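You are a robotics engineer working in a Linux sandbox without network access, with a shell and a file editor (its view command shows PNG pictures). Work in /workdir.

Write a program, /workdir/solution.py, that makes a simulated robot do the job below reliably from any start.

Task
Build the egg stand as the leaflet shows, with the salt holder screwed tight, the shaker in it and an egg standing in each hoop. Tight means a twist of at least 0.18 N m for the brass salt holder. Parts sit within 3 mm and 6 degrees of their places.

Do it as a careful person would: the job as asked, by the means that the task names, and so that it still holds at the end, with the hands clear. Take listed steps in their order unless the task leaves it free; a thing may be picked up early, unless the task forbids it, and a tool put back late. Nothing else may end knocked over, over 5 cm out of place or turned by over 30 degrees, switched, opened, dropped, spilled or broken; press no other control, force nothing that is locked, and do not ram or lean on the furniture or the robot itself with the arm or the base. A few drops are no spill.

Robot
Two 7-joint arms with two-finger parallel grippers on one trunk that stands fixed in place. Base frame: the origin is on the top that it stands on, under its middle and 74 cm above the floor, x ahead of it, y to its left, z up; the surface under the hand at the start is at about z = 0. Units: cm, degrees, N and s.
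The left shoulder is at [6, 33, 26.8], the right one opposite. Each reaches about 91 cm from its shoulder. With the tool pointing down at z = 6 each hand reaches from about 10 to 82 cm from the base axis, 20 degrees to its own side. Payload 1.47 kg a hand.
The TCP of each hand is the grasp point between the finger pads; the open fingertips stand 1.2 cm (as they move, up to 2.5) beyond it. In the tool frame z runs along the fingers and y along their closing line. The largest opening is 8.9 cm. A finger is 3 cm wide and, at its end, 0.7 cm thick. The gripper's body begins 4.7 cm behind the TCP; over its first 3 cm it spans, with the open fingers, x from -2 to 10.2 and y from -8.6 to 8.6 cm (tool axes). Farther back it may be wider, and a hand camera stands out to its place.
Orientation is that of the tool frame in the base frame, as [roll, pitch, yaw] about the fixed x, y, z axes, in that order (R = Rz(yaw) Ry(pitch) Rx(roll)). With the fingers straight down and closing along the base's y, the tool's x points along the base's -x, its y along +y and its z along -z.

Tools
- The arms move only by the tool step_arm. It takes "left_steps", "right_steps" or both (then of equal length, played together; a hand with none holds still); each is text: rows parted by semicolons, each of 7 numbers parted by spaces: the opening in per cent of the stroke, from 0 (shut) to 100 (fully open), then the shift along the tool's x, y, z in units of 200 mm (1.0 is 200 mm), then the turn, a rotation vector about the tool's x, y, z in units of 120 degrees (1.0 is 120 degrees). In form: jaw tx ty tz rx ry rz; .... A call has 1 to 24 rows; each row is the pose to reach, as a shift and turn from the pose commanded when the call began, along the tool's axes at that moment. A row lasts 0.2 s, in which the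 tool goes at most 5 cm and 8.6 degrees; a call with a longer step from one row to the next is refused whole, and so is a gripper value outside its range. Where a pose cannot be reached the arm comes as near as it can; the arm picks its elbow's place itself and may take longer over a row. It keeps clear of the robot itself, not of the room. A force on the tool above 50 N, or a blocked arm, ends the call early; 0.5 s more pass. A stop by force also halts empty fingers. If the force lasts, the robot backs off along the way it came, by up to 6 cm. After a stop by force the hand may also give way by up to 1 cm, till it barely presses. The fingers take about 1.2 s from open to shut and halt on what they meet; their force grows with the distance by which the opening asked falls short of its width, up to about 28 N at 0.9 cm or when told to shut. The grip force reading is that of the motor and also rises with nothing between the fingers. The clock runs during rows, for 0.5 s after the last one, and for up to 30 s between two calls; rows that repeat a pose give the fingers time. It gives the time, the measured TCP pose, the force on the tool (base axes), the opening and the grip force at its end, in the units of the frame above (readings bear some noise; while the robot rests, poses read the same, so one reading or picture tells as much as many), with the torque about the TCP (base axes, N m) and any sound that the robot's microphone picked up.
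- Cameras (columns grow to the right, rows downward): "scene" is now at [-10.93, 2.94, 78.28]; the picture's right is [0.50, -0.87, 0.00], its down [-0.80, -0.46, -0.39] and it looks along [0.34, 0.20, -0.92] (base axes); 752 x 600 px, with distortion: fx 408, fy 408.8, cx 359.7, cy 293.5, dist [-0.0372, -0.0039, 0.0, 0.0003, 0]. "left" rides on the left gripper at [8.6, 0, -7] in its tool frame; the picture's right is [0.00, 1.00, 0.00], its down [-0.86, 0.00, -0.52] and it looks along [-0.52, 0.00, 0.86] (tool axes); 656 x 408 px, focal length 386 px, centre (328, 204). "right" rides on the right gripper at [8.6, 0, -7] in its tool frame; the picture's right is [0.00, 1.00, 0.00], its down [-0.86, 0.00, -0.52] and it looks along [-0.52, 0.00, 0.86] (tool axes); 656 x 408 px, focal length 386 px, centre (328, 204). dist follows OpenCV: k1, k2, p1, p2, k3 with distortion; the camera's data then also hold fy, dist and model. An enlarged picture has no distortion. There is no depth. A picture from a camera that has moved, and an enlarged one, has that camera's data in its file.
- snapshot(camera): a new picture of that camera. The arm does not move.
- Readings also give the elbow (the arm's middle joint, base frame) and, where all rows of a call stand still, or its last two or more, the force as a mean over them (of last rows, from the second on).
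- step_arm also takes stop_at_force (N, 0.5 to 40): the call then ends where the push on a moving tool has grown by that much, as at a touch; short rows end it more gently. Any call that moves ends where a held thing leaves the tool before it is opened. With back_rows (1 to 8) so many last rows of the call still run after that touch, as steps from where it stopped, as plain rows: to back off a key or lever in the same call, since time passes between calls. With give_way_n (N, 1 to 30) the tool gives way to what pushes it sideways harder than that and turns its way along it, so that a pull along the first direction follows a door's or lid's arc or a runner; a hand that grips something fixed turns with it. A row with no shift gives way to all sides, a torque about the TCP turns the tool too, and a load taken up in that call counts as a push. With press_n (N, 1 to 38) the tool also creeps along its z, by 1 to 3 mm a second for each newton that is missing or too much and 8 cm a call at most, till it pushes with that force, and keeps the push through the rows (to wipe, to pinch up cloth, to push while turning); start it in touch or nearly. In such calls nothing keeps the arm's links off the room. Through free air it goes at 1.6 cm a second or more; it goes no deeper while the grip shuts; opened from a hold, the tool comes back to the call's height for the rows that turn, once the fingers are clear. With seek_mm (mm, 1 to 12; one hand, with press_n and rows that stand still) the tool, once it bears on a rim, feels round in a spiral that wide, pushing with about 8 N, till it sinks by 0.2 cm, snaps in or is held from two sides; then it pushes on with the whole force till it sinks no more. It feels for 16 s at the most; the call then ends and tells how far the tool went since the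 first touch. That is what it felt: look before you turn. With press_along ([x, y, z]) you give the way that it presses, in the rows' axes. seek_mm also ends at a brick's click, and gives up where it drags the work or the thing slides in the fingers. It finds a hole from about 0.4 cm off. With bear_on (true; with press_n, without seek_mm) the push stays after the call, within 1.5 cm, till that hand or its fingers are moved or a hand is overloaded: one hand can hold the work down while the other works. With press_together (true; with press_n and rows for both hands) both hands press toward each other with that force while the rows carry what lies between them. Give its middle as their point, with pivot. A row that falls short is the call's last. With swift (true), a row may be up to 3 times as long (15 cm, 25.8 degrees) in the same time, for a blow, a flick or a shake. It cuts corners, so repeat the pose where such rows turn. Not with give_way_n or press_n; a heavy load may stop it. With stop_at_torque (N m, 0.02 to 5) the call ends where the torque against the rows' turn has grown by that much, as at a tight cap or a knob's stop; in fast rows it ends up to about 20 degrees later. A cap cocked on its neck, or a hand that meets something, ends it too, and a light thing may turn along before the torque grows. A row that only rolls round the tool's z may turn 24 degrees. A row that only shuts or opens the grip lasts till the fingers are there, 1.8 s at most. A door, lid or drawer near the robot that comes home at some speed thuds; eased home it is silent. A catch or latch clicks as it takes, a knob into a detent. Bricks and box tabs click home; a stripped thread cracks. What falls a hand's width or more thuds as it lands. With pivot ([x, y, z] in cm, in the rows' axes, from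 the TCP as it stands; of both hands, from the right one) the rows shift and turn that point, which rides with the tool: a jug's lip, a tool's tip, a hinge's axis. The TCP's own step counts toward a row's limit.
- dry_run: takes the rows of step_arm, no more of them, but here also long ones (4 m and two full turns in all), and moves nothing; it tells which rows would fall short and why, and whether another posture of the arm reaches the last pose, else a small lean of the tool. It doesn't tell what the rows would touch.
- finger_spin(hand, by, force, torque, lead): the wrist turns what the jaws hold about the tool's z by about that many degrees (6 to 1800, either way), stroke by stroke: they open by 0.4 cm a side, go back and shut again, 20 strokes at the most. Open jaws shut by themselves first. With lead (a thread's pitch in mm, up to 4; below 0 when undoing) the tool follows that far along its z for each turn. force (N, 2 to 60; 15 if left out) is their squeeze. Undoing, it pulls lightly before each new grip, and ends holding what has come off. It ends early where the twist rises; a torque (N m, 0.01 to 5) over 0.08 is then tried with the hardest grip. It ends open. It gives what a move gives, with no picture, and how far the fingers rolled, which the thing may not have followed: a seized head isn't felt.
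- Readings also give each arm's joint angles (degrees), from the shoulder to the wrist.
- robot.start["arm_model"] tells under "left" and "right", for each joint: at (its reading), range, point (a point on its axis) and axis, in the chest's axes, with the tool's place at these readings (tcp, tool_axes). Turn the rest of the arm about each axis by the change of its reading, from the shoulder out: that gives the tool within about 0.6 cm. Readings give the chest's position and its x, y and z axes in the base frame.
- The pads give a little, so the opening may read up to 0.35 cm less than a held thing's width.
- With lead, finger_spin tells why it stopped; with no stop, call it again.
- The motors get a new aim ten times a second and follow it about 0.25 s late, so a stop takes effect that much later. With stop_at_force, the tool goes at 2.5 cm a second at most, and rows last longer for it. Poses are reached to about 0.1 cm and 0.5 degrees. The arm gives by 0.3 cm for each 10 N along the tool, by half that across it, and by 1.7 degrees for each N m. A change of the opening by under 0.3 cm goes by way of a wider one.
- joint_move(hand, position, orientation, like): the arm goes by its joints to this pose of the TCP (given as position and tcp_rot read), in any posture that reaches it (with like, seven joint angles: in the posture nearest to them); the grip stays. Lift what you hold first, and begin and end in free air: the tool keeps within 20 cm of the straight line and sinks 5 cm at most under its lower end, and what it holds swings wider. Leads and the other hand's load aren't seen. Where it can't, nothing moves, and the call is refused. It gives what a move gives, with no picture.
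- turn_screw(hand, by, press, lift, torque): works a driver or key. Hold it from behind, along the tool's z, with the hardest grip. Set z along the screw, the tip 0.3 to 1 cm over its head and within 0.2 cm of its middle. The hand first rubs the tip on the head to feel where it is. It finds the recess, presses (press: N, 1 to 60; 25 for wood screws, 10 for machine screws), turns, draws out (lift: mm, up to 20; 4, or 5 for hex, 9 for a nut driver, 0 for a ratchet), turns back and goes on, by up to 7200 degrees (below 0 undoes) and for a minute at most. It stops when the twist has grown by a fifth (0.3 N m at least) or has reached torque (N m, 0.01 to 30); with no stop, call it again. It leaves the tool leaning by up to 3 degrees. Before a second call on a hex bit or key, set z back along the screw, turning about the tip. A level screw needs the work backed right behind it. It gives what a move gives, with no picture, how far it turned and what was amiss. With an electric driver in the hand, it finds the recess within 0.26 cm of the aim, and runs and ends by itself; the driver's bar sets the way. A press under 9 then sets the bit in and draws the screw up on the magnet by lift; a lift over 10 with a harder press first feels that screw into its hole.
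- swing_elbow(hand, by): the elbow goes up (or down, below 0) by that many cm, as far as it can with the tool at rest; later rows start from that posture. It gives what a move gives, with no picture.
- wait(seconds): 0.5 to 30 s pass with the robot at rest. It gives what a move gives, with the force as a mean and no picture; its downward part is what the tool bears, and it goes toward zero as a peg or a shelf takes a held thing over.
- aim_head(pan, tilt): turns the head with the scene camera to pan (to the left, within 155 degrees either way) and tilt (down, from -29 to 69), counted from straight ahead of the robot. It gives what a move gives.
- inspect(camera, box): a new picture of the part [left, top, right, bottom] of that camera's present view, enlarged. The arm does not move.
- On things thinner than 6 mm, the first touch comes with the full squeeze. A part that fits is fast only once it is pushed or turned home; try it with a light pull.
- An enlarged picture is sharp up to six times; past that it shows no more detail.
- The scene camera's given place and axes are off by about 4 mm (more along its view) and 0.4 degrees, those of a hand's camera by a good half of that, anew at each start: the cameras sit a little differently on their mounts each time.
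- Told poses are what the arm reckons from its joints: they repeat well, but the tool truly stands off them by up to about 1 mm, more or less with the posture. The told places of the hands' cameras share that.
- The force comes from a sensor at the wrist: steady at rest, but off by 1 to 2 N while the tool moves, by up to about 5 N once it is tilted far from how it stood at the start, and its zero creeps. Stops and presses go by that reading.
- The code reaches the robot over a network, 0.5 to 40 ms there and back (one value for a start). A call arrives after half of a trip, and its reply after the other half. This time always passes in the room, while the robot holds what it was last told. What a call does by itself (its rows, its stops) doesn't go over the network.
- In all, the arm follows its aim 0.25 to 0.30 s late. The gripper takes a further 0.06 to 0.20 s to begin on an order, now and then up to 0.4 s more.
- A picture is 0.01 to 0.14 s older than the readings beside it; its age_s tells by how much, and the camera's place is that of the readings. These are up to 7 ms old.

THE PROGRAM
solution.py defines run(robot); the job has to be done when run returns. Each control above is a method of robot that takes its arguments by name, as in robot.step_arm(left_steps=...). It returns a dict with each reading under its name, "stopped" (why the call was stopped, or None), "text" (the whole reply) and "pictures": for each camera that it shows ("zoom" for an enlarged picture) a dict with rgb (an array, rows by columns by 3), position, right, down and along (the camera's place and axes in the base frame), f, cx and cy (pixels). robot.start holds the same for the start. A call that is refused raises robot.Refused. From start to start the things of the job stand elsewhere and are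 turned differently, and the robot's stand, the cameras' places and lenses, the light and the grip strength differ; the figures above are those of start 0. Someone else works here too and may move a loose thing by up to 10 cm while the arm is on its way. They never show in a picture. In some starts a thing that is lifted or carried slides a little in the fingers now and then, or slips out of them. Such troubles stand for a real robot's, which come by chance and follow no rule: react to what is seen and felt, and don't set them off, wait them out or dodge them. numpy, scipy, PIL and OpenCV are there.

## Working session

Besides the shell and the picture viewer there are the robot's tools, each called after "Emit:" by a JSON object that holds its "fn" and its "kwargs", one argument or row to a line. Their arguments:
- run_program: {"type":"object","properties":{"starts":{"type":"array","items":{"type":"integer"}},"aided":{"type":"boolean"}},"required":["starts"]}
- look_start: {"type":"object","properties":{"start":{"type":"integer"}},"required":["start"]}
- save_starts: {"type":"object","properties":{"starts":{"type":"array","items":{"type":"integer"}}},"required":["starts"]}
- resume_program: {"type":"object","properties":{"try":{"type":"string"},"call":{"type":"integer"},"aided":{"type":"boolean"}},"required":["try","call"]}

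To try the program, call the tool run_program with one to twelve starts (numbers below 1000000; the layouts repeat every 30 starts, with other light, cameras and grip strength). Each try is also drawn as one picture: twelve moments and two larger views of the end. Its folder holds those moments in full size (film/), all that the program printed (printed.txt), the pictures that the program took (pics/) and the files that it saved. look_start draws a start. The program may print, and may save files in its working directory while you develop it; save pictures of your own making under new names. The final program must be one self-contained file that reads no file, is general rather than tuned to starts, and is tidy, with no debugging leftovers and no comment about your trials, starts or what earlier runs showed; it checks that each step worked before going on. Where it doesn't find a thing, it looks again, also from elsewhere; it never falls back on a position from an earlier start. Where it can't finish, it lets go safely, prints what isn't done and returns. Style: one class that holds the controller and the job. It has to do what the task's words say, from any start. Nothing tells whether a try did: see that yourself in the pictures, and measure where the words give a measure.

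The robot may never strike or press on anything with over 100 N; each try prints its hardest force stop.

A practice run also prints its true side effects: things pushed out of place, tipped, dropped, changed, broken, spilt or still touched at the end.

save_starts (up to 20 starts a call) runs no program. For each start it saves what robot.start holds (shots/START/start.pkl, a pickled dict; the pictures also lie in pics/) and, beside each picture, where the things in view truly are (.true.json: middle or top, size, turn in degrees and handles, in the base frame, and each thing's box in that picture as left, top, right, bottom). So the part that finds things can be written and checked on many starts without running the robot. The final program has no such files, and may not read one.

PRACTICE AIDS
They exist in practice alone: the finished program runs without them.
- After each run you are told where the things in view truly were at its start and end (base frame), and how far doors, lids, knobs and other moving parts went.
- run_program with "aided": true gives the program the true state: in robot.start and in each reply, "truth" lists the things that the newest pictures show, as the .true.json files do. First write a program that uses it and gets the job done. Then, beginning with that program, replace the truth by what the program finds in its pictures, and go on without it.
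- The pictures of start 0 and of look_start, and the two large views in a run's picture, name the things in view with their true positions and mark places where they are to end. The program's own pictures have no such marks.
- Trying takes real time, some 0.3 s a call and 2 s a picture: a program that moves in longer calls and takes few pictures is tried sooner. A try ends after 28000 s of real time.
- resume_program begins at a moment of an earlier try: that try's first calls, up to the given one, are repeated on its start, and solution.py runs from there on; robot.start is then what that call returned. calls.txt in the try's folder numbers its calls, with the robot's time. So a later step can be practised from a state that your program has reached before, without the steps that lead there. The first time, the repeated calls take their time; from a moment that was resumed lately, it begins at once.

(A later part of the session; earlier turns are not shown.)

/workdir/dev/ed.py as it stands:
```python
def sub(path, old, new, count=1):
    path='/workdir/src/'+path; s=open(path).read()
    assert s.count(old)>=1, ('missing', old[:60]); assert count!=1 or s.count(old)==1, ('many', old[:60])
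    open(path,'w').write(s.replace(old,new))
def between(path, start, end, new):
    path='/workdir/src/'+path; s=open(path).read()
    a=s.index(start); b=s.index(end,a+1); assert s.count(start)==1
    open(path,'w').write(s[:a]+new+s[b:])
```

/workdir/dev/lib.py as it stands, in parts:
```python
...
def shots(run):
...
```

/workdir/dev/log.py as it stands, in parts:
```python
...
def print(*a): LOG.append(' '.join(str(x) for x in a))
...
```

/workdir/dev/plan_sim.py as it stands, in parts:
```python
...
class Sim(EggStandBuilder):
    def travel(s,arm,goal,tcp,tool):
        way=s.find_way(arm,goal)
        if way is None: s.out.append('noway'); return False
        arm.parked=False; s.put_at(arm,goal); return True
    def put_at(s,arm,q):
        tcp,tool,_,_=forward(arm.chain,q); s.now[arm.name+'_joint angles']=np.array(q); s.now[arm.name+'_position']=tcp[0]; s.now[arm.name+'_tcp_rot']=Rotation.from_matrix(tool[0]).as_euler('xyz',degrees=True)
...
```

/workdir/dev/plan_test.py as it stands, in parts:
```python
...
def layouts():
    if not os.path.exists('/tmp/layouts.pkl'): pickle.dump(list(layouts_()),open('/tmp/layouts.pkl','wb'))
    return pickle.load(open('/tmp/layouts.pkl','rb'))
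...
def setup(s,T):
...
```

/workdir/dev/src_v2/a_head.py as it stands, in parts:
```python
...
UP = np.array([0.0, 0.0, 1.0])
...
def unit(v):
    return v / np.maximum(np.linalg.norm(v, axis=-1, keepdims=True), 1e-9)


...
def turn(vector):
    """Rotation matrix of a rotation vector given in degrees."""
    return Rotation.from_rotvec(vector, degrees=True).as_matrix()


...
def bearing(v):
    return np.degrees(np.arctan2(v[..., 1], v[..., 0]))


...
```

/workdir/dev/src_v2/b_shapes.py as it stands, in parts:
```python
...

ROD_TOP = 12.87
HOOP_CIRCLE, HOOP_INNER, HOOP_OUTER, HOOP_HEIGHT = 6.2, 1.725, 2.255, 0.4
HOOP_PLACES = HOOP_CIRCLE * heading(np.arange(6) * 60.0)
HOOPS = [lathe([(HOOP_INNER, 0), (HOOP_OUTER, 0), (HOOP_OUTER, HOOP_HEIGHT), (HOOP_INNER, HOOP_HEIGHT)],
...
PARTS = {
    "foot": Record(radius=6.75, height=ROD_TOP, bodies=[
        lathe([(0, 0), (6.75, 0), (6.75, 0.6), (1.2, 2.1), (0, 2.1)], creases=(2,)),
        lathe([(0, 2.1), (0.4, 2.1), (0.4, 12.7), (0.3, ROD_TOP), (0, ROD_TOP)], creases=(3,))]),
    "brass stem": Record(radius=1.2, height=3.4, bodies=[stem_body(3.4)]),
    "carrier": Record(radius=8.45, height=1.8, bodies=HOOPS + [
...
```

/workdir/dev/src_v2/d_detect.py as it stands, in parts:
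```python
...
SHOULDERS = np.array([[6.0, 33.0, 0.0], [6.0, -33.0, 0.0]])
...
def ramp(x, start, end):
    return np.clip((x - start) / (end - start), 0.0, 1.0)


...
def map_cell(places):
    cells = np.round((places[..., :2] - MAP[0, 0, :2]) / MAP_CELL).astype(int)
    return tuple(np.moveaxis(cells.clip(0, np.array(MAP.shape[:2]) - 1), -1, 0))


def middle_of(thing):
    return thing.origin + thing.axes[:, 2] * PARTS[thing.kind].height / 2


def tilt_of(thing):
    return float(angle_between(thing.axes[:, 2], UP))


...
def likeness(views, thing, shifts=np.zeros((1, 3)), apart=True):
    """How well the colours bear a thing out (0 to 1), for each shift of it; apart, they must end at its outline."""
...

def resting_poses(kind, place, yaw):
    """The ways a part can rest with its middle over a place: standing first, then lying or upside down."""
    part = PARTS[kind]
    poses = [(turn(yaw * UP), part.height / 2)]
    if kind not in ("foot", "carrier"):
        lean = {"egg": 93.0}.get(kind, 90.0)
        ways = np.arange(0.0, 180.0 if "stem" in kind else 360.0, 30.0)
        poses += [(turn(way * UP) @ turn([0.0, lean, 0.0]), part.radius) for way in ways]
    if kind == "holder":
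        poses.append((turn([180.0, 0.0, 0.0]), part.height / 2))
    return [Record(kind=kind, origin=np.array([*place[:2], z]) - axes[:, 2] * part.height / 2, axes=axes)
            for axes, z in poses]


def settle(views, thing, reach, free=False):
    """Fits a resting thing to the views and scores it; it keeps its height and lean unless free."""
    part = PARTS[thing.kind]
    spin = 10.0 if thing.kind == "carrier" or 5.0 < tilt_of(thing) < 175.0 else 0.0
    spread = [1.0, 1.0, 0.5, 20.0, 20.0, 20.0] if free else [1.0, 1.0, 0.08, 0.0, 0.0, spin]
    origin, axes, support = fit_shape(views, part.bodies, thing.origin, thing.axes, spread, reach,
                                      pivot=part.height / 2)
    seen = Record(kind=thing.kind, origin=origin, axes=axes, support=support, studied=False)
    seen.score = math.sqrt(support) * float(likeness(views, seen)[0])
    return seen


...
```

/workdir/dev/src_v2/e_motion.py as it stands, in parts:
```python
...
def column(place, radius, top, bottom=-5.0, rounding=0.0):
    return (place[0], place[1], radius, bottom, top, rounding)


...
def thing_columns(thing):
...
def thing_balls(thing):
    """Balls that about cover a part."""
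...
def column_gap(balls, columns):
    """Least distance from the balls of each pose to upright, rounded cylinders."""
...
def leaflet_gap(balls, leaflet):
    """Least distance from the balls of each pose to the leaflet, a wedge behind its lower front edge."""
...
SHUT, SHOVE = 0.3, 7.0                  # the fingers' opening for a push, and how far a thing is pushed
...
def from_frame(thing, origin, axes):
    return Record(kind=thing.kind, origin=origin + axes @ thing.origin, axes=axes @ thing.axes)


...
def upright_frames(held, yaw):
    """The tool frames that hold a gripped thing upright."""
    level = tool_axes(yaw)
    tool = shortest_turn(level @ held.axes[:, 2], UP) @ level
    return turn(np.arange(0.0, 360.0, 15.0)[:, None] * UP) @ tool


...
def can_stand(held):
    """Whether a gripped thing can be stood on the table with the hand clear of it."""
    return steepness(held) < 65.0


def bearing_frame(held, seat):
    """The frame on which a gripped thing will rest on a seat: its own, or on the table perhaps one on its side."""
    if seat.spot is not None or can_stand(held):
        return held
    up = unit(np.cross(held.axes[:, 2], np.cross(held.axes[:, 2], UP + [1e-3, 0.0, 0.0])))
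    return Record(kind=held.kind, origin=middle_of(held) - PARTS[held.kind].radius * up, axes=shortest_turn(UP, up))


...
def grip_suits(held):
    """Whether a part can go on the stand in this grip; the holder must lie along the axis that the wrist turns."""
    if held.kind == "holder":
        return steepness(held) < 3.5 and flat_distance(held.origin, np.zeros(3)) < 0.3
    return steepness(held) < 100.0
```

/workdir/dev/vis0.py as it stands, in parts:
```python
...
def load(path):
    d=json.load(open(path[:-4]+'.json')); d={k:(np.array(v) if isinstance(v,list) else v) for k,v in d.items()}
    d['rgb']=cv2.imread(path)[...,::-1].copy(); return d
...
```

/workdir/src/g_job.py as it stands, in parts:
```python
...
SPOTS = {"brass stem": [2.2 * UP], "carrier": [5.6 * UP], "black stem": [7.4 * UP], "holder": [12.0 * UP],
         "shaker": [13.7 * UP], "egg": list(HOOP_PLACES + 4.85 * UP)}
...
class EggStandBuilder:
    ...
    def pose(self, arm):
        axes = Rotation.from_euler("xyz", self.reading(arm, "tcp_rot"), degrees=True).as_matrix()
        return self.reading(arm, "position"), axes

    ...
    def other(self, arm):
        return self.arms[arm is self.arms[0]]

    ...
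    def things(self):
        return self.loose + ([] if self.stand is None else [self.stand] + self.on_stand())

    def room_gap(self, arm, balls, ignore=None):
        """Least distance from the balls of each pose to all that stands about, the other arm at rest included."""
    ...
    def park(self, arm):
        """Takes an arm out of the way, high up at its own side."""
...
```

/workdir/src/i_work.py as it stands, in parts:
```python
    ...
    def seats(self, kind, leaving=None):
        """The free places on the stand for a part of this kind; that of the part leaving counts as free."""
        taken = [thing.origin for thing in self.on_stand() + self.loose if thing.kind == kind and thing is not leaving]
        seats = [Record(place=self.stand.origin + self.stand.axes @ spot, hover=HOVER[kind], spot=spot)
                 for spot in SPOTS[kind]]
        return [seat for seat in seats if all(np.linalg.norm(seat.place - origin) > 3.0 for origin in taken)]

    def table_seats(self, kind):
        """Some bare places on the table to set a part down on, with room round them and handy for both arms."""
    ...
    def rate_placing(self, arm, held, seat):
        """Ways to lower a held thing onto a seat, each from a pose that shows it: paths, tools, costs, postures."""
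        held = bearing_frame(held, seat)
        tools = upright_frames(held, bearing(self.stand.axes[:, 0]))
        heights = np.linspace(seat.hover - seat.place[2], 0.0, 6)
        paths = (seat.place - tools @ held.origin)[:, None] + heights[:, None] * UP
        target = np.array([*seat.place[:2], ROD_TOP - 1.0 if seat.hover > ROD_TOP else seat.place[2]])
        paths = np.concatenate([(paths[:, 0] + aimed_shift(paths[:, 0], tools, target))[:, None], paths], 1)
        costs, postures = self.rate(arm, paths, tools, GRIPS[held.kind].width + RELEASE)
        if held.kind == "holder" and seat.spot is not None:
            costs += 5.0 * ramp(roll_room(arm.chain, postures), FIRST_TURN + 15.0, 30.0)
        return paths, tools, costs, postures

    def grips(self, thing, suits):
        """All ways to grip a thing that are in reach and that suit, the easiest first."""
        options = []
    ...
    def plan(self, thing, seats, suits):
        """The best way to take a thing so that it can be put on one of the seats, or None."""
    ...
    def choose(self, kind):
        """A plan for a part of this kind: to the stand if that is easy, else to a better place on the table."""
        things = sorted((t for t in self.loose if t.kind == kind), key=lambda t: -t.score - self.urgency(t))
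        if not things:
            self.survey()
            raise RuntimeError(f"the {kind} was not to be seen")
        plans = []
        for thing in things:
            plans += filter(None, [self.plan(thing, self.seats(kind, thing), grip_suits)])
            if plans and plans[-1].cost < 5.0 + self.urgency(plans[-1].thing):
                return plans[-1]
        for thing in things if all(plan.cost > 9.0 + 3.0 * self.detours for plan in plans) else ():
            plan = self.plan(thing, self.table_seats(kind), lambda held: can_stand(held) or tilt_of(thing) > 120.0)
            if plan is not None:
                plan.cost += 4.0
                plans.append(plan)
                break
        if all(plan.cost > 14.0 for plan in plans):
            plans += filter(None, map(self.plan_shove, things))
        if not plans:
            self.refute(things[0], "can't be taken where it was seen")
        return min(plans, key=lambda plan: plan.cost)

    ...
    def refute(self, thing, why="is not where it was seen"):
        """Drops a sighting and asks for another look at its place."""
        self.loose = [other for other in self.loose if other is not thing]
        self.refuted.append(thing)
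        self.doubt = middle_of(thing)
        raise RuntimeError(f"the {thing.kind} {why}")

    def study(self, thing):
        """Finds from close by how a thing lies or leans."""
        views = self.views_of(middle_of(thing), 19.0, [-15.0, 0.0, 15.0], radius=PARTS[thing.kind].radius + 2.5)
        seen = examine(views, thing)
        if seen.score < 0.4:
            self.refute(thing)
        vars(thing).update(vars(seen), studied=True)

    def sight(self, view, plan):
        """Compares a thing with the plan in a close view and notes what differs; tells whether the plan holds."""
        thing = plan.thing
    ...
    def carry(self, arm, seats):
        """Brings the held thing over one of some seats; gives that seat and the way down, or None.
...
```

```bash
cd /workdir; N=40 python3 dev/sum.py 030_start158 030_start152 030_start146 030_start149| grep -v "REFUSED" | cut -c1-165
```

```text
== 030_start146 end t 1385.1 cpu 278.797412628 roll 1348.0 tilts [3, 1, 1, 2, 2, 2] other 0 noway 6
   LOOK DROP carrier [ 34.3 -16.62 12.32] stand [39.12 4.17]
   Setback: the carrier slipped out of the fingers.
   LOOK AGAIN [ 34.23 -17.12 9.1 ] call 89
   LOOK DROP holder [ 14.97 -18.53 12.98] stand [39.2 4.2]
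   Setback: the holder slipped out of the fingers.
   LOOK AGAIN [ 14.75 -18.73 9.03] call 172
   PICK holder [ 14.16 -17.14 2.04] left cost 10.5 tilt 0 yaw 90 cpu 9.9 call 205
   STUDY holder [ 13.78 -15.3 2.01] tilt 89.9 err [-0.02 0.1 -0.09] truetilt 90 score 0.73
   PICK holder [ 14.24 -17.03 2.01] left cost 10.5 tilt 0 yaw 90 cpu 8.3 call 213
   PICK holder [ 14.24 -17.03 2.01] left cost 11.0 tilt 45 yaw 45 cpu 9.4 call 220
   LOOK SHOVE holder [ 13.78 -15.3 2.01] tilt 89.9 err [-0.02 0.1 -0.09] truetilt 90 to [ 7.02 -13.48] call 223
   LOOK AGAIN [ 9.91 -14.26 2.01] call 231
   PICK holder [ 8.43 -14.96 2.03] left cost 10.7 tilt 0 yaw -240 cpu 7.4 call 237
   STUDY holder [ 8.08 -13.21 1.92] tilt 89.9 err [-0.02 0.19 -0.08] truetilt 90 score 0.72
   PICK holder [ 8.48 -14.96 1.91] left cost 10.6 tilt 0 yaw -240 cpu 8.9 call 246
   LOOK SHOVE holder [ 8.08 -13.21 1.92] tilt 89.9 err [-0.02 0.19 -0.08] truetilt 90 to [ 2.02 -16.71] call 248
   LOOK AGAIN [ 4.62 -15.21 1.92] call 256
   PICK holder [ 1.71 -19.49 2.04] left cost 12.2 tilt 60 yaw 15 cpu 6.7 call 265
   STUDY holder [ 0.82 -17.92 1.92] tilt 89.8 err [ 0.02 0.18 -0.18] truetilt 90 score 0.74
   PICK holder [ 1.75 -19.46 1.91] left cost 12.0 tilt 60 yaw 15 cpu 5.7 call 277
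   LOOK SHOVE holder [ 0.82 -17.92 1.92] tilt 89.8 err [ 0.02 0.18 -0.18] truetilt 90 to [ -4.13 -12.97] call 282
   LOOK AGAIN [ -2.01 -15.09 1.92] call 290
   PICK holder [ -2.52 -12.4 2.05] left cost 9.6 tilt -30 yaw 53 cpu 0.6 call 303
   STUDY holder [ -3.55 -14.08 1.93] tilt 92.1 err [-0.05 0.02 -0.07] truetilt 92 score 0.76
   PICK holder [ -2.2 -15.27 2. ] left cost 12.8 tilt 45 yaw -150 cpu 3.6 call 316
   PICK holder [ -2.2 -15.27 2. ] left cost 12.9 tilt -30 yaw -180 cpu 4.7 call 321
   LOOK SHOVE holder [ -3.55 -14.08 1.93] tilt 92.1 err [-0.05 0.02 -0.07] truetilt 92 to [ 3.45 -14.08] call 325
   LOOK AGAIN [ 0.45 -14.08 1.93] call 333
   PICK holder [ 4.61 -15.24 2.03] left cost 11.2 tilt 60 yaw -15 cpu 7.4 call 341
   STUDY holder [ 3.28 -14.02 1.91] tilt 89.8 err [-0.02 0.18 -0.09] truetilt 90 score 0.86
   PICK holder [ 4.63 -15.21 1.9 ] left cost 11.2 tilt 60 yaw -15 cpu 8.5 call 355
   LOOK SHOVE holder [ 3.28 -14.02 1.91] tilt 89.8 err [-0.02 0.18 -0.09] truetilt 90 to [ -1.67 -18.97] call 359
   LOOK AGAIN [ 0.45 -16.85 1.91] call 367
   PICK holder [ 1.2 -19.35 2.02] left cost 8.5 tilt 60 yaw -185 cpu 0.6 call 375
   STUDY holder [ -0.66 -19.26 1.92] tilt 87.9 err [-0.16 0.14 -0.18] truetilt 90 score 0.63
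   PICK holder [ 1.14 -19.43 1.86] left cost 9.0 tilt 60 yaw -185 cpu 0.5 call 394
   PICK holder [ 1.14 -19.43 1.86] right cost 10.3 tilt 60 yaw -185 cpu 1.2 call 399
   CARRY [ 30. -12.25 0. ] table tilt -28 yaw -165 call 418
   grip egg [45.96 4.76 14.27] tilt 0.3 err [-0.04 0.26 -0.13] truetilt 1 moved [-0.35 0.16 0.01] turned 0.1 True
== 030_start149 end t 1100.8 cpu 141.335575372 roll 1358.0 tilts [1, 0, 0, 4, 1, 3] other 180 noway 5
   LOOK DROP black stem [ 13.15 -18.37 13.27] stand [26.92 -1.62]
   Setback: the black stem slipped out of the fingers.
   LOOK AGAIN [ 12.72 -18.81 9.03] call 109
   STUDY black stem [ 11.56 -13.71 0.93] tilt 89.9 err [ 0.06 0.19 -0.17] truetilt 90 score 0.59
   grip black stem [30.11 2.48 18.12] tilt 0.3 err [ 0.01 -0.02 -0.18] truetilt 180 moved [-0.04 0.01 -0.17] turned 0.2 True
   grip black stem [26.97 -1.59 15.86] tilt 0.3 err [-0.03 0.01 -0.14] truetilt 180 moved [ 0.04 0.01 -0.03] turned 0.1 True
   black stem 153 t283 step_arm l {'stop_at_force': 10.0} p[27.97, -0.41, 14.43] F[-0.7, -0.5, -0.9] M[-0.07, 0.04, 0.0] w2.11 g13.8 stopped in row 4 (left hand): t
   HEIGHT black stem [26.91 -1.66 13.77] tilt 0.3 err [ 0.01 0.04 -0.13] truetilt 179 moved [-0.04 0. -0. ]
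   black stem 157 t286 step_arm l {'stop_at_force': 12.5} p[27.95, -0.51, 14.5] F[-2.9, -0.4, 0.2] M[-0.06, 0.07, 0.01] w2.11 g13.5 stopped in row 3 (left hand): th
   HEIGHT black stem [26.92 -1.79 13.95] tilt 0.2 err [ 0.02 0.01 -0.15] truetilt 179 moved [ 0.16 -0. 0. ]
   PICK holder [ 13.6 -43.02 -0. ] right cost 10.7 tilt 30 yaw -35 cpu 1.3 call 166
   CARRY [46. 24.5 0. ] table tilt 30 yaw -173 call 186
   holder 221 t381 step_arm r {'stop_at_force': 3.75} p[26.88, -1.77, 16.31] F[1.3, -2.1, -0.7] M[0.02, 0.06, -0.01] w4.06 g22.5 stopped in row 6 (right hand): 
   LOOK DROP shaker [ 3.84 -10.26 14.16] stand [26.92 -1.68]
   Setback: the shaker slipped out of the fingers.
   LOOK AGAIN [ 4.19 -9.66 9.04] call 250
   STUDY shaker [ 8.3 -12.6 1.49] tilt 89.7 err [-0. 0.1 -0.11] truetilt 90 score 0.63
   Setback: the shaker slipped out of the fingers.
   LOOK AGAIN [ 5.87 -10.73 27.62] call 308
   shaker 309 t659 joint_move l p[9.22, -12.95, 29.1] F[-0.5, -0.1, -0.6] M[0.01, -0.07, 0.01] w2.56 g0.0 stopped (left hand): the held thing left the tool; th
   STUDY shaker [ 10.13 -15.75 1.53] tilt 89.6 err [-0.07 0.05 -0.07] truetilt 90 score 0.77
   CARRY None tilt 0 yaw -214 call 372
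   CARRY [ 30. -19.75 0. ] table tilt 0 yaw -233 call 374
   STUDY shaker [ 29.99 -19.76 1.5 ] tilt 89.4 err [ 0.09 0.14 -0.1 ] truetilt 90 score 0.75
   grip egg [25.68 -8.04 13.82] tilt 0.2 err [ 0.08 0.16 -0.18] truetilt 0 moved [ 0.04 -0.09 0.52] turned 0.0 True
   grip egg [28.26 4.6 13.91] tilt 0.1 err [-0.04 0.1 0.01] truetilt 0 moved [-0.27 0.11 0.42] turned 0.1 True
== 030_start152 end t 973.8 cpu 132.341382388 roll 1344.0 tilts [1, 0, 1, 0, 2, 2] other 180 noway 2
   LOOK DROP brass stem [43.48 6.71 12.49] stand [35.01 18.43]
   Setback: the brass stem slipped out of the fingers.
   LOOK AGAIN [44.45 6.99 9.05] call 59
   REVIEW-BAD 3 brass stem [34.89 18.52 4.09] tilt 0.0 err [-13.21 14.62 2.99] truetilt 90 sup 0.23 score 0.00
   STUDY brass stem [48.08 3.97 1.06] tilt 89.6 err [-0.02 0.07 -0.04] truetilt 90 score 0.77
   grip brass stem [37.36 14.15 17.58] tilt 0.1 err [-0.04 0.05 0.08] truetilt 180 moved [ 0.07 -0.08 0.07] turned 0.1 True
   stand foot [34.93 18.49 6.43] tilt 0.0 err [-0.07 0.09 -0.07] truetilt 0 yaw -0.0 False [('egg stand', 0, -78.0)]
   Setback: the stand does not show where it was.
   LOOK AGAIN [34.93 18.49 -0. ] call 84
   grip brass stem [37.44 13.97 17.55] tilt 0.1 err [-0.06 0.07 0.15] truetilt 180 moved [-0.02 0.02 -0.03] turned 0.0 True
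   stand foot [34.93 18.38 6.46] tilt 0.0 err [-0.07 -0.02 -0.04] truetilt 0 yaw -0.0 False [('egg stand', 0, -78.0)]
   grip brass stem [34.87 18.37 15.13] tilt 0.1 err [-0.13 0.07 0.13] truetilt 180 moved [ 0. -0.02 0.02] turned 0.1 True
   LOOK DROP black stem [ 20.2 -18.29 13.44] stand [34.91 18.38]
   Setback: the black stem slipped out of the fingers.
   LOOK AGAIN [ 19.86 -18.28 9.08] call 157
   Setback: the black stem can't be taken where it was seen.
   LOOK AGAIN [-2.53 -2.72 1.2 ] call 166
   STUDY black stem [ 19.51 -16.3 1.02] tilt 89.4 err [-0.09 0. -0.08] truetilt 90 score 0.56
   sight True black stem [ 19.54 -16.28 1.02] tilt 90.6 err [-0.06 0.02 -0.08] truetilt 90 sup 0.91 score 0.52
   black stem 221 t420 step_arm l {'stop_at_force': 6.0} p[35.91, 19.91, 16.29] F[0.2, -0.2, 0.7] M[0.1, -0.05, -0.05] w2.11 g14.2 stopped in row 10 (left hand): th
   black stem 225 t423 step_arm l {'stop_at_force': 7.5} p[35.93, 19.95, 16.23] F[0.1, -0.2, 0.5] M[0.08, -0.07, -0.02] w2.11 g14.8 stopped in row 5 (left hand): th
   black stem 229 t427 step_arm l {'stop_at_force': 9.0} p[35.87, 19.89, 16.33] F[0.2, -0.4, 0.7] M[0.07, -0.06, -0.06] w2.11 g14.1 stopped in row 5 (left hand): th
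   black stem 235 t434 step_arm l {'stop_at_force': 10.0} p[35.99, 19.96, 15.04] F[0.8, 0.4, -0.6] M[0.12, -0.07, -0.07] w2.11 g14.5 stopped in row 4 (left hand): t
   HEIGHT black stem [34.97 18.41 13.83] tilt 0.5 err [-0.03 0.11 -0.07] truetilt 1 moved [-0.01 0. -0. ]
   stand foot [34.89 18.28 6.47] tilt 0.0 err [-0.11 -0.12 -0.03] truetilt 0 yaw 9.5 False [('egg stand', 0, -78.0), ('egg carri', 0, -119.0)]
   REVIEW-BAD 1 black stem [34.89 18.28 9.73] tilt 0.0 err [-0.01 -0.02 0.03] truetilt 0 sup 0.00 score 0.00
   LOOK DROP holder [ 27.06 -18.64 12.75] stand [34.98 18.41]
   Setback: the holder slipped out of the fingers.
   LOOK AGAIN [ 27.01 -18.25 8.95] call 263
   PICK holder [ 26.25 -16.18 2.01] right cost 8.4 tilt 45 yaw -251 cpu 1.2 call 271
   STUDY holder [ 25.68 -14.46 2.03] tilt 89.9 err [-0.02 0.04 -0.07] truetilt 90 score 0.75
   PICK holder [ 26.26 -16.16 2.03] right cost 8.4 tilt 45 yaw -251 cpu 1.3 call 277
   CARRY [30. 0. 0.] table tilt -45 yaw -194 call 298
== 030_start158 end t 1414.7 cpu 199.136489639 roll 1350.0 tilts [1, 2, 1, 0, 2, 1] other 0 noway 0
   LOOK DROP brass stem [26.67 8.72 12.49] stand [37.58 18. ]
   Setback: the brass stem slipped out of the fingers.
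   LOOK AGAIN [25.86 9.11 9.06] call 58
   REVIEW-BAD 3 brass stem [37.63 18.12 3.9 ] tilt 0.0 err [13.33 6.42 2.8 ] truetilt 90 sup 0.19 score 0.00
   STUDY brass stem [24.32 11.78 1.06] tilt 89.9 err [ 0.02 0.08 -0.04] truetilt 90 score 0.75
   stand foot [37.61 18.11 6.45] tilt 0.0 err [ 0.11 0.11 -0.05] truetilt 0 yaw -0.0 False [('egg stand', 0, 91.0)]
   Setback: the stand does not show where it was.
   LOOK AGAIN [37.61 18.11 0.01] call 83
   stand foot [37.55 18.07 6.47] tilt 0.0 err [ 0.05 0.07 -0.03] truetilt 0 yaw -0.0 False [('egg stand', 0, 91.0)]
   brass stem 102 t206 step_arm r {'stop_at_force': 10.0} p[38.0, 16.14, 14.37] F[0.6, -0.4, -0.6] M[-0.17, -0.05, 0.11] w2.12 g24.2 stopped in row 4 (right hand): 
   HEIGHT brass stem [37.51 18.09 13.41] tilt 0.1 err [ 0.01 -0.01 0.11] truetilt 0 moved [ 0.01 0. -0. ]
   review 1 brass stem [37.6 18.17 3.81] tilt 0.0 err [ 0.1 0.17 -0.09] truetilt 0 sup 0.84 score 0.52
   LOOK DROP black stem [20.2 17.2 13.49] stand [37.56 18.07]
   Setback: the black stem slipped out of the fingers.
   LOOK AGAIN [20.85 17.73 9.07] call 154
   REVIEW-BAD 3 black stem [37.66 18.05 9.62] tilt 0.0 err [16.26 -6.35 8.52] truetilt 90 sup 0.59 score 0.00
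   STUDY black stem [21.43 24.48 1.01] tilt 89.1 err [ 0.03 0.08 -0.09] truetilt 90 score 0.63
   stand foot [37.57 18.03 6.48] tilt 0.0 err [ 0.07 0.03 -0.02] truetilt 0 yaw -30.7 False [('egg stand', 0, 91.0), ('egg carri', 0, 149.0)]
   REVIEW-BAD 1 black stem [37.57 18.03 9.75] tilt 0.0 err [ 0.07 -0.07 0.05] truetilt 0 sup 0.00 score 0.00
   LOOK DROP holder [ 20.28 -18.45 12.9 ] stand [37.62 18.04]
   Setback: the holder slipped out of the fingers.
   LOOK AGAIN [ 20.27 -17.97 9.03] call 228
   PICK holder [ 19.64 -16.33 3.6 ] left cost 7.7 tilt -30 yaw -166 cpu 1.8 call 236
   STUDY holder [ 19.75 -16.56 1.89] tilt 55.6 err [ 0.05 -0.06 -0.01] truetilt 56 score 0.85
   CARRY [30. 0. 0.] table tilt -40 yaw -151 call 255
   sight True shaker [18.7 33.06 3.14] tilt 0.0 err [ 0. 0.06 -0.06] truetilt 0 sup 0.88 score 0.55
   SIGHT refuted egg [39.46 30.68 2.88] tilt 0.0 err [-3.14 1.28 0.68] truetilt 86
   Setback: the egg is not where it was seen.
   LOOK AGAIN [39.46 30.68 2.88] call 334
   REVIEW-BAD 3 egg [42.71 14.83 7.6 ] tilt 4.7 err [ 0.11 -14.57 5.4 ] truetilt 86 sup 0.36 score 0.00
   REVIEW-BAD 3 egg [42.94 21.03 7.69] tilt 1.4 err [ 0.34 -8.37 5.49] truetilt 86 sup 0.32 score 0.00
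   REVIEW-BAD 3 egg [37.46 24. 7.63] tilt 4.1 err [-5.14 -5.4 5.43] truetilt 86 sup 0.34 score 0.00
   REVIEW-BAD 3 egg [32.3 20.87 7.62] tilt 6.5 err [-0.2 -9.93 5.42] truetilt 93 sup 0.31 score 0.00
   REVIEW-BAD 3 egg [32.21 14.95 7.84] tilt 2.3 err [ -0.29 -15.85 5.64] truetilt 93 sup 0.60 score 0.00
   REVIEW-BAD 3 egg [37.45 11.8 7.79] tilt 1.9 err [ -5.15 -17.6 5.59] truetilt 86 sup 0.29 score 0.00
   STUDY egg [32.62 30.79 2.18] tilt 92.7 err [ 0.12 -0.01 -0.02] truetilt 93 score 0.80
```

```bash
cd /workdir; python3 - <<'E'
import pickle
S=pickle.load(open('runs/030_start158/shots.pkl','rb')); prev=None
for s in S:
    if s['n']>345: break
    E=sorted((round(t['centre'][0]),round(t['centre'][1]),t['tilt']) for t in s['truth'] or [] if t['name']=='boiled egg' and 20<t['centre'][0]<46 and 20<t['centre'][1]<36)
    if E and E!=prev: print(s['n'],s['by'],s['hand'],s['tcp'].round(0),E); prev=E
E
awk '/LOOK DROP black/{f=1} f' runs/030_start158/log.txt | cut -c1-150 | sed -n '1,34p'
```

```text
6 overview left [42. 44. 37.] [(26, 28, 0), (39, 31, 0)]
158 clear_picture right [19. 18. 28.] [(33, 30, 85), (42, 29, 73)]
160 clear_picture right [27. 16. 27.] [(32, 31, 93), (43, 29, 86)]
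LOOK DROP black stem [20.2  17.2  13.49] stand [37.56 18.07]
   154 t279 step_arm r  p[20.2, 17.2, 13.47] F[0.34, 0.13, -0.17] M[-0.05, 0.04, -0.01] w8.88 g0.0 
Setback: the black stem slipped out of the fingers.
LOOK AGAIN [20.85 17.73  9.07] call 154
156 REFUSED joint_move it found no way there; nothing moved [ 69.   2.   0. 111.  19.  55. -60.] [20. 19. 28.] from [75.8, 3.0, 0.8, 113.0, -7.8, 55.7
161 REFUSED joint_move it found no way there; nothing moved [73. 15.  0. 94. -3. 61. 14.] [24. 23. 27.] from [75.5, 10.4, -5.0, 97.9, -9.6, 71.2, 88.7
stand foot [37.71 18.05  6.42] tilt 0.0 err [ 0.21  0.05 -0.08] truetilt 0 yaw -30.7 True [('egg stand', 0, 91.0), ('egg carri', 0, 149.0)]
REVIEW-BAD 3 black stem [37.66 18.05  9.62] tilt 0.0 err [16.26 -6.35  8.52] truetilt 90 sup 0.59 score 0.00
noted egg 39,31 0.97 | egg 28,38 0.95 | egg 12,12 0.93 | egg 33,31 0.92 t93 | egg 41,48 0.91 | shake 19,33 0.88 | shake 34,42 0.86 t90 | egg 8,57 0.84
PICK black stem [21.05 22.16  1.2 ] right cost 2.3 tilt 15 yaw -109 q [ 75.  18.   0. 119.  -2.  27.   6.] cpu 0.6 call 164
STUDY black stem [21.43 24.48  1.01] tilt 89.1 err [ 0.03  0.08 -0.09] truetilt 90 score 0.63
PICK black stem [21.81 26.75  0.98] right cost 2.1 tilt 15 yaw -99 q [ 74.  18.   0. 119.   3.  28.  -9.] cpu 0.4 call 171
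   172 t307 step_arm r  p[22.07, 23.17, 10.41] F[0.27, 0.03, 0.14] M[-0.05, 0.03, 0.02] w4.0 g0.1 
sight True black stem [21.45 24.46  0.99] tilt 89.1 err [ 0.05  0.06 -0.11] truetilt 90 sup 0.98 score 0.66
   176 t310 step_arm r  p[20.96, 21.69, 11.06] F[0.4, 0.1, 0.2] M[-0.06, 0.05, 0.01] w4.0 g0.0 
   177 t313 step_arm r {'stop_at_force': 5.0} p[21.23, 23.38, 4.61] F[0.2, 0.2, 0.2] M[-0.06, 0.02, 0.01] w4.0 g0.1 
   178 t314 step_arm r {'stop_at_force': 5.0} p[21.25, 23.39, 3.1] F[0.3, 0.1, 0.1] M[-0.06, 0.04, 0.01] w4.0 g0.1 
   179 t317 step_arm r  p[21.25, 23.39, 3.09] F[0.42, -0.01, -0.02] M[-0.04, 0.05, 0.02] w2.12 g21.4 
   180 t318 step_arm r {'stop_at_force': 8.0} p[21.23, 23.37, 4.59] F[0.5, 0.1, 0.0] M[-0.07, 0.06, 0.02] w2.12 g21.0 
   181 t319 step_arm r  p[20.93, 21.62, 11.04] F[0.3, 0.0, -0.2] M[-0.04, 0.03, 0.03] w2.12 g22.0 
CARRY [37.71 18.05  7.39]  tilt -74 yaw -240 call 184
grip black stem [37.34 18.94 18.27] tilt 0.6 err [ 0.04 -0.06  0.07] truetilt 1 moved [-0.05 -0.03 -0.14] turned 0.8 True
stand foot [37.57 18.03  6.48] tilt 0.0 err [ 0.07  0.03 -0.02] truetilt 0 yaw -30.7 True [('egg stand', 0, 91.0), ('egg carri', 0, 149.0)]
   187 t325 step_arm r {'stop_at_force': 6.0} p[38.45, 16.29, 19.14] F[0.6, -0.2, -0.1] M[-0.07, -0.04, 0.07] w2.12 g21.6 
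   188 t327 step_arm r {'stop_at_force': 5.0} p[38.49, 16.3, 16.72] F[0.4, -0.3, 0.1] M[-0.08, -0.06, 0.05] w2.12 g21.8 
grip black stem [37.55 18.03 15.68] tilt 0.1 err [ 0.05 -0.07 -0.02] truetilt 0 moved [ 0.04 -0.   -0.01] turned 0.0 True
   190 t328 step_arm r {'stop_at_force': 5.0} p[38.47, 16.3, 16.76] F[0.5, -0.3, 0.3] M[-0.11, -0.07, 0.05] w2.12 g21.2 
   191 t328 wait r {'seconds': 0.5} p[38.47, 16.3, 16.75] F[0.53, -0.35, 0.18] M[-0.08, -0.06, 0.04] w2.12 g21.8 
   192 t332 step_arm r {'stop_at_force': 6.0} p[38.48, 16.31, 15.26] F[0.4, -0.3, 0.2] M[-0.08, -0.07, 0.04] w2.12 g21.4 
   193 t333 wait r {'seconds': 0.5} p[38.48, 16.31, 15.29] F[0.39, -0.4, 0.16] M[-0.08, -0.06, 0.03] w2.12 g21.1 
   194 t336 step_arm r {'stop_at_force': 10.0} p[38.49, 16.28, 11.37] F[0.5, -0.4, 0.2] M[-0.09, -0.07, 0.05] w2.12 g22.2 
   195 t339 step_arm r {'stop_at_force': 5.0} p[38.53, 16.32, 10.75] F[0.5, -0.6, 1.3] M[-0.06, -0.05, 0.07] w2.12 g21.5 stopped in row 12 (right hand
   196 t340 step_arm r  p[38.53, 16.33, 10.75] F[0.56, -0.35, 0.41] M[-0.07, -0.05, 0.08] w3.04 g0.1 
   197 t342 step_arm r  p[38.35, 16.31, 19.12] F[0.4, -0.4, 0.1] M[-0.05, -0.04, 0.04] w3.04 g0.0 
```

```bash
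cd /workdir; python3 - <<'E'
exec(open('dev/ed.py').read())
between('d_detect.py','def resting_poses(','def settle(','''def resting_poses(kind, place, yaw):
    """The ways a part can rest with its middle over a place: standing first, then lying or upside down."""
    part = PARTS[kind]
    poses = [(turn(yaw * UP), part.height / 2)]
    if kind not in ("foot", "carrier"):
        ways = np.arange(0.0, 180.0 if "stem" in kind else 360.0, 30.0)
        leans = [(93.0 if kind == "egg" else 90.0, part.radius)] + [HOLDER_ON_NECK] * (kind == "holder")
        poses += [(turn(way * UP) @ turn([0.0, lean, 0.0]), z) for way in ways for lean, z in leans]
    if kind == "holder":
        poses.append((turn([180.0, 0.0, 0.0]), part.height / 2))
    return [Record(kind=kind, origin=np.array([*place[:2], z]) - axes[:, 2] * part.height / 2, axes=axes)
            for axes, z in poses]


''')
sub('b_shapes.py','''ROD_TOP = 12.87
''','''ROD_TOP = 12.87
HOLDER_ON_NECK = (55.8, 1.92)   # the lean and the middle's height of a holder that rests on its neck and its cup
''')
sub('i_work.py','''        if seen.score < 0.4:
            self.refute(thing)
        stayed =''','''        if seen.score < 0.4:
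            if thing.studied or likeness([view], thing, apart=False)[0] < 0.5:
                self.refute(thing)
            self.study(thing)
            return False
        stayed =''')
sub('i_work.py','''        held = bearing_frame(held, seat)
        tools = upright_frames(held, bearing(self.stand.axes[:, 0]))
        heights''','''        axis, lying, held = held.axes[:, 2], seat.spot is None and not can_stand(held), bearing_frame(held, seat)
        tools = upright_frames(held, bearing(self.stand.axes[:, 0]))
        heights''')
sub('i_work.py','''FIRST_TURN + 15.0, 30.0)
        return paths''','''FIRST_TURN + 15.0, 30.0)
        if lying:   # the next grip needs room at the thing's top end
            room = np.insert(seat.place + 9.0 * (tools @ axis + UP), 3, 8.0, 1)
            costs += 3.0 + 4.0 * ramp(self.room_gap(arm, room[:, None]), 0.0, -4.0)
        return paths''')
sub('i_work.py','lambda held: can_stand(held) or tilt_of(thing) > 120.0)','lambda held: can_stand(held) or tilt_of(thing) > 45.0)')
E
cat dev/drop2.py | head -50; cat dev/plan_sim.py | head -40
```

```text
__name__='x'
exec(open('dev/drop_sim.py').read())
bad={tuple(map(int,l.split()[:2])) for f in ('/tmp/d0.txt','/tmp/d1.txt') for l in open(f) if 'NONE' in l}
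for s,T in layouts():
    if s%2!=int(sys.argv[1]): continue
    for i,(b,t) in enumerate(cases(s,T,14)):
        if (s,i) not in bad: continue
        m=middle_of(t); out=[]
        for k in range(3):
            t0=time.time(); p=b.plan_shove(t)
            if p is None: out.append('NOSHOVE'); break
            way=unit(p.path[-1]-p.path[4]); t.origin=t.origin+SHOVE*way
            out.append(f'shove {p.arm.name[0]} {p.cost:.1f} rel {angle_between(way,p.tool[:,1]):.0f} tilt {np.degrees(np.arcsin(p.tool[2,0])):.0f} {time.time()-t0:.1f}s')
            g=b.plan(t,b.table_seats(t.kind),lambda h: True)
            if g is not None: out.append(f'grip {g.cost:.1f}'); break
        print(s,i,t.kind,m[:2].round(0),'stand',round(float(flat_distance(m,b.stand.origin))),'base',round(float(flat_distance(m,SHOULDERS).min())),'mast',round(float(flat_distance(m,np.zeros(3)))),'leaflet',round(leaflet_gap(np.array([[[*m,0]]]),b.leaflet)[0]),'|',' '.join(out),flush=True)
exec(open('dev/plan_test.py').read().split("if __name__")[0])
class Sim(EggStandBuilder):
    def travel(s,arm,goal,tcp,tool):
        way=s.find_way(arm,goal)
        if way is None: s.out.append('noway'); return False
        arm.parked=False; s.put_at(arm,goal); return True
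    def put_at(s,arm,q):
        tcp,tool,_,_=forward(arm.chain,q); s.now[arm.name+'_joint angles']=np.array(q); s.now[arm.name+'_position']=tcp[0]; s.now[arm.name+'_tcp_rot']=Rotation.from_matrix(tool[0]).as_euler('xyz',degrees=True)
    def survey(s): pass
def simulate(s,T,seed):
    b=setup(s,T); b.__class__=Sim; b.out=out=[]; rng=np.random.default_rng(seed*100+s)
    for a in b.arms: a.rest=b.now[a.name+'_joint angles']; a.parked=True; b.put_at(a,a.rest)
    if seed:
        for _ in range(200):
            p=b.stand.origin+rng.uniform(5,10)*heading(rng.uniform(0,360))
            if all(flat_distance(p,t.origin)>7.5+PARTS[t.kind].radius for t in b.loose) and b.to_clutter[map_cell(p)]>7.5 and leaflet_gap(np.array([[[*p[:2],0.,7.5]]]),b.leaflet)[0]>0: b.stand.origin=p; break
    out.append(f'foot {b.stand.origin[0]:.0f},{b.stand.origin[1]:.0f}')
    for k in SPOTS:
        tries=0; b.detours=0
        while b.wanted(k) and any(t.kind==k for t in b.loose):
            tries+=1
            if tries>12: out.append('STUCK'); return out
            try: p=b.choose(k)
            except RuntimeError: out.append(f'{k[:5]}:NONE'); return out
            arm=p.arm; b.park(b.other(arm)); b.now[arm.name+'_width']=p.opening
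            if not b.travel(arm,p.posture,p.path[0],p.tool): b.shunned.append((arm.name,p.path[-1],p.tool)); continue
            arm.held=p.held; b.loose=[t for t in b.loose if t is not p.thing]; b.now[arm.name+'_width']=GRIPS[k].width
            way=b.carry(arm,b.seats(k)) if grip_suits(p.held) else None
            out.append(f'{k[:3]}{arm.name[0].upper()}{p.cost:.1f}')
            if way is None:
                way=b.carry(arm,b.table_seats(k)); out[-1]+='VIA'; b.detours+=1
                if way is None: out.append('NOROOM'); return out
                b.loose.append(Record(kind=k,origin=way[0].place,axes=p.thing.axes,score=1.0,studied=False))
            else: b.fitted.append(Record(kind=k,origin=way[0].spot,axes=np.eye(3))); tries=0; b.detours=0
            arm.held=None
    return out
seeds=[int(a) for a in sys.argv[1].split(',')]; only=[int(a) for a in sys.argv[2:]]
for s,T in layouts():
    if only and s not in only: continue
    for seed in seeds:
```

```bash
cd /workdir; cat dev/drop_sim.py | cut -c1-260; sed -n '/def setup/,/return b/p' dev/plan_test.py | cut -c1-220
```

```text
exec(open('dev/plan_test.py').read().split("if __name__")[0])
def cases(s,T,n):
    rng=np.random.default_rng(s)
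    for i in range(n):
        b=setup(s,T)
        for a in b.arms: a.rest=b.now[a.name+'_joint angles']; a.parked=True
        b.stand.axes=turn(rng.uniform(0,60)*UP)
        kind=rng.choice(['brass stem','black stem','holder','shaker','egg','egg','egg']); order=list(SPOTS)
        for k in order[:order.index(kind)]:
            b.loose=[t for t in b.loose if t.kind!=k]; b.fitted.append(Record(kind=k,origin=SPOTS[k][0],axes=np.eye(3)))
        mine=[t for t in b.loose if t.kind==kind]
        if not mine: continue
        rng.shuffle(mine); home=mine[0].origin; gone=mine[:1]
        if kind=='egg':
            m=rng.integers(len(mine)); gone=mine[:1+m]
            for j in rng.permutation(6)[:m]: b.fitted.append(Record(kind=kind,origin=SPOTS[kind][j],axes=np.eye(3)))
        b.loose=[t for t in b.loose if all(t is not g for g in gone)]
        for _ in range(200):
            u=rng.choice([0,1,rng.uniform()]); p=(home*(1-u)+b.stand.origin*u+rng.normal(0,6,3))*[1,1,0]
            t=resting_poses(kind,p,0.)[1]; t=Record(kind=kind,axes=(A:=turn(rng.uniform(0,360)*UP)@t.axes),origin=middle_of(t)-A[:,2]*PARTS[kind].height/2,score=1.0,studied=True)
            cols=[column((0,0),5,4.8)]+[column(q,6.4,1.5) for q in SHOULDERS]+[c for o in b.things() for c in thing_columns(o)]
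            B=thing_balls(t)[None]
            if column_gap(B,cols)[0]>-0.1 and b.to_clutter[map_cell(p)]>PARTS[kind].radius and leaflet_gap(B,b.leaflet)[0]>0 and p[0]>-8: break
        b.loose.append(t); yield b,t
if __name__=='__main__':
  out=[]
  for s,T in layouts():
    if s%2!=int(sys.argv[1]): continue
    for i,(b,t) in enumerate(cases(s,T,int(sys.argv[2]))):
        t0=time.time(); p=b.plan(t,b.table_seats(t.kind),lambda h: True); m=middle_of(t)
        print(s,i,t.kind,m[:2].round(0),'stand',round(float(flat_distance(m,b.stand.origin))),'base',round(float(flat_distance(m,SHOULDERS).min())),'mast',round(float(flat_distance(m,np.zeros(3)))),'leaflet',round(leaflet_gap(np.array([[[*m,0]]]),b.leaflet)[0]
def setup(s,T):
    st=pickle.load(open(f'shots/{s}/start.pkl','rb')); b=EggStandBuilder(Record(start=st))
    th=[Record(**vars(thing_from(t)),score=1.0,studied=False) for t in T if t['name'] in NAMES]; b.stand=[t for t in th if t.kind=='foot'][0]; b.loose=[t for t in th if t.kind!='foot']
    L=[t for t in T if t['name']=='egg stand leaflet'][0]; b.leaflet=Record(origin=np.array([*L['centre'][:2],0])-9.65*heading(L['yaw']+90.),axes=turn((L['yaw']+90.)*UP))
    b.to_tall[:]=50
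    cl=np.zeros(MAP.shape[:2],bool)
    for t in T:
        if t['name'] not in NAMES and 'leaflet' not in t['name']:
            q=(MAP-t['centre'])@turn(t['yaw']*UP); cl|=(abs(q[...,0])<t['size'][0]/2)&(abs(q[...,1])<t['size'][1]/2)
    b.to_clutter=MAP_CELL*ndimage.distance_transform_edt(~cl)
    for a in b.arms:
        sd=SIDE[a.name]; q,_=postures_for(a.chain,np.array([[21.,sd*75,40]]),tool_axes(np.array([-20.*sd])),0); b.now[a.name+'_joint angles']=q[0]; b.now[a.name+'_width']=8.89
    return b
```

```bash
cd /workdir; cat > dev/holder_sim.py <<'E'
exec(open('dev/plan_sim.py').read().split("def simulate")[0])
def case(s,T,i):
    rng=np.random.default_rng(100*s+i); b=setup(s,T); b.__class__=Sim; b.out=[]
    for a in b.arms: a.rest=b.now[a.name+'_joint angles']; a.parked=True; b.put_at(a,a.rest)
    kind='holder'
    for k in list(SPOTS)[:3]:
        b.loose=[t for t in b.loose if t.kind!=k]; b.fitted.append(Record(kind=k,origin=SPOTS[k][0],axes=np.eye(3)))
    mine=[t for t in b.loose if t.kind==kind]
    if not mine: return
    b.loose=[t for t in b.loose if t.kind!=kind]
    for _ in range(200):
        p=(mine[0].origin+rng.normal(0,4,3))*[1,1,0]; P=resting_poses(kind,p,0.); t=P[rng.choice([1,1,2,2,-1])]
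        t=Record(kind=kind,axes=(A:=turn(rng.uniform(0,360)*UP)@t.axes),origin=middle_of(t)-A[:,2]*1.8,score=1.0,studied=True)
        cols=[column((0,0),5,4.8)]+[column(q,6.4,1.5) for q in SHOULDERS]+[c for o in b.things() for c in thing_columns(o)]; B=thing_balls(t)[None]
        if column_gap(B,cols)[0]>-0.1 and b.to_clutter[map_cell(p)]>2 and leaflet_gap(B,b.leaflet)[0]>0 and p[0]>-8: break
    b.loose.append(t); out=b.out; out.append(f'{p[0]:.0f},{p[1]:.0f} t{tilt_of(t):.0f}'); t0=time.process_time()
    for _ in range(9):
        try: p=b.choose(kind)
        except RuntimeError: out.append('NONE'); break
        arm=p.arm; b.park(b.other(arm)); b.now[arm.name+'_width']=p.opening
        if not b.travel(arm,p.posture,p.path[0],p.tool): b.shunned.append((arm.name,p.path[-1],p.tool)); continue
        if p.held is None: p.thing.origin=p.thing.origin+SHOVE*unit(p.path[-1]-p.path[4]); out.append(f'shove{p.cost:.0f}'); continue
        arm.held=p.held; b.loose=[t for t in b.loose if t is not p.thing]; b.now[arm.name+'_width']=4.1
        if grip_suits(p.held) and b.carry(arm,b.seats(kind)): out.append(f'DONE{p.cost:.0f}'); break
        way=b.carry(arm,b.table_seats(kind)); b.detours+=1
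        if way is None: out.append('NOROOM'); break
        t=from_frame(arm.held,way[1][-1],b.pose(arm)[1]); arm.held=None; out.append(f'{"stand" if tilt_of(t)<20 else "lay"}{p.cost:.0f}')
        b.loose.append(Record(**vars(t),score=1.0,studied=True))
    print(s,i,' '.join(out),f'{time.process_time()-t0:.0f}s',flush=True)
for s,T in layouts():
    if s%2==int(sys.argv[1]):
        for i in range(int(sys.argv[2])): case(s,T,i)
E
(timeout 500 python3 dev/holder_sim.py 0 3 > /tmp/h0.txt 2>&1 &) ; timeout 500 python3 dev/holder_sim.py 1 3 > /tmp/h1.txt 2>&1; sleep 20; cat /tmp/h0.txt /tmp/h1.txt | awk '{print}' | grep -v " stand[0-9]* DONE" ; cat /tmp/h0.txt /tmp/h1.txt | wc -l
```

```text
18 0 7,-24 t180 lay12 lay11 lay9 lay9 lay9 lay9 lay9 lay9 lay9 36s
22 1 12,-18 t90 lay11 lay10 lay10 lay10 lay10 lay10 lay10 lay10 lay10 40s
22 2 13,-26 t90 shove14 lay10 lay10 lay10 lay10 lay10 lay10 lay10 lay10 36s
26 2 20,-16 t90 lay9 lay8 lay8 lay8 lay8 lay8 lay8 lay8 lay8 37s
3 0 15,-16 t180 lay11 lay9 lay9 lay9 lay9 lay9 lay9 lay9 lay9 34s
5 0 27,-23 t90 lay9 lay9 lay9 lay9 lay9 lay9 lay9 lay9 lay9 33s
7 2 16,11 t90 lay9 lay8 lay8 lay8 lay8 lay8 lay8 lay8 lay8 36s
25 0 23,-14 t180 lay11 lay9 lay9 lay9 lay9 lay9 lay9 lay9 lay9 35s
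25 1 21,-6 t180 lay12 lay9 lay9 lay9 lay9 lay9 lay9 lay9 lay9 32s
81
```

```bash
cd /workdir; cat /tmp/h0.txt /tmp/h1.txt | grep -o "stand[0-9]*" | sort | uniq -c | tr '\n' ' '; cat /tmp/h0.txt /tmp/h1.txt | grep "lay.*DONE\|shove.*DONE" | head -40; python3 - <<'E'
import sys
src=open('dev/holder_sim.py').read().split("for s,T in layouts")[0].replace("        b.loose.append(Record(**vars(t),score=1.0,studied=True))","        b.loose.append(Record(**vars(t),score=1.0,studied=True)); g=b.plan(b.loose[-1],b.table_seats(kind),can_stand); out.append(f'[{middle_of(t).round(0)} ax {bearing(t.axes[:,2]):.0f} tilt {tilt_of(t):.0f} up {g and round(g.cost+4,1)}]')").replace('range(9)','range(2)')
exec(src)
for s,T in layouts():
    for a,i in((18,0),(22,1),(26,2),(5,0),(7,2),(25,0)):
        if s==a: case(s,T,i)
E
```

```text
      2 stand10       1 stand12       1 stand14      14 stand6      28 stand7      21 stand8       5 stand9 0 0 10,-13 t90 lay10 stand8 DONE3 9s
0 1 11,-9 t180 lay12 stand8 DONE3 11s
4 0 14,-14 t90 noway lay10 stand7 DONE4 13s
6 0 14,0 t180 lay11 stand7 DONE1 9s
8 2 20,-19 t180 lay11 stand8 DONE1 10s
10 0 17,1 t90 lay10 stand7 DONE1 11s
14 0 9,-16 t180 lay11 stand9 DONE2 11s
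16 0 3,-21 t90 shove11 stand7 DONE1 8s
20 1 17,-15 t90 lay9 stand8 DONE2 13s
20 2 17,-15 t90 lay9 stand7 DONE2 12s
22 0 12,-13 t90 lay11 stand8 DONE1 6s
24 2 24,-7 t180 lay11 stand9 DONE3 8s
26 0 10,-18 t90 lay11 stand7 DONE1 8s
26 1 17,-15 t180 lay12 stand7 DONE1 9s
28 0 8,-9 t90 lay11 stand8 DONE1 8s
28 1 3,-9 t90 noway shove11 noway noway stand14 DONE1 48s
28 2 4,-10 t180 lay11 lay11 stand7 DONE1 13s
1 1 11,16 t90 lay11 stand8 DONE2 10s
1 2 17,33 t90 shove21 lay14 stand7 DONE1 8s
7 0 19,15 t90 lay9 stand7 DONE1 7s
7 1 22,12 t90 lay9 stand7 DONE1 9s
9 0 3,-24 t90 shove14 noway noway stand9 DONE3 26s
9 1 4,-24 t90 shove16 lay10 stand10 DONE3 25s
11 0 20,17 t56 shove12 stand6 DONE4 9s
11 1 23,8 t180 lay11 stand8 DONE1 10s
11 2 24,18 t180 lay11 stand8 DONE1 12s
13 0 13,2 t90 lay11 stand7 DONE2 9s
13 2 14,11 t180 lay11 stand7 DONE1 9s
15 2 33,-27 t90 lay11 stand8 DONE2 6s
19 2 4,-9 t56 noway noway shove11 noway noway noway noway stand10 DONE1 87s
23 0 9,-9 t56 lay10 stand7 DONE1 9s
23 2 13,-20 t56 lay10 stand7 DONE1 8s
5 0 27,-23 t90 lay9 [[ 30. -24.   2.] ax -179 tilt 90 up None] lay9 [[ 30. -24.   2.] ax -179 tilt 90 up None] 9s
7 2 16,11 t90 lay9 [[30. 18.  2.] ax 159 tilt 90 up None] lay8 [[30. 18.  2.] ax 159 tilt 90 up None] 8s
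18 0 7,-24 t180 lay12 [[30. 45.  2.] ax -160 tilt 90 up None] lay11 [[ 30. -18.   2.] ax -160 tilt 90 up None] 7s
22 1 12,-18 t90 lay11 [[ 30. -32.   2.] ax -145 tilt 90 up None] lay10 [[ 30. -32.   2.] ax -145 tilt 90 up None] 6s
25 0 23,-14 t180 lay11 [[ 30. -22.   2.] ax -162 tilt 90 up None] lay9 [[ 30. -22.   2.] ax -162 tilt 90 up None] 8s
26 2 20,-16 t90 lay9 [[ 30. -12.   2.] ax -132 tilt 90 up None] lay8 [[ 30. -12.   2.] ax -132 tilt 90 up None] 7s
```

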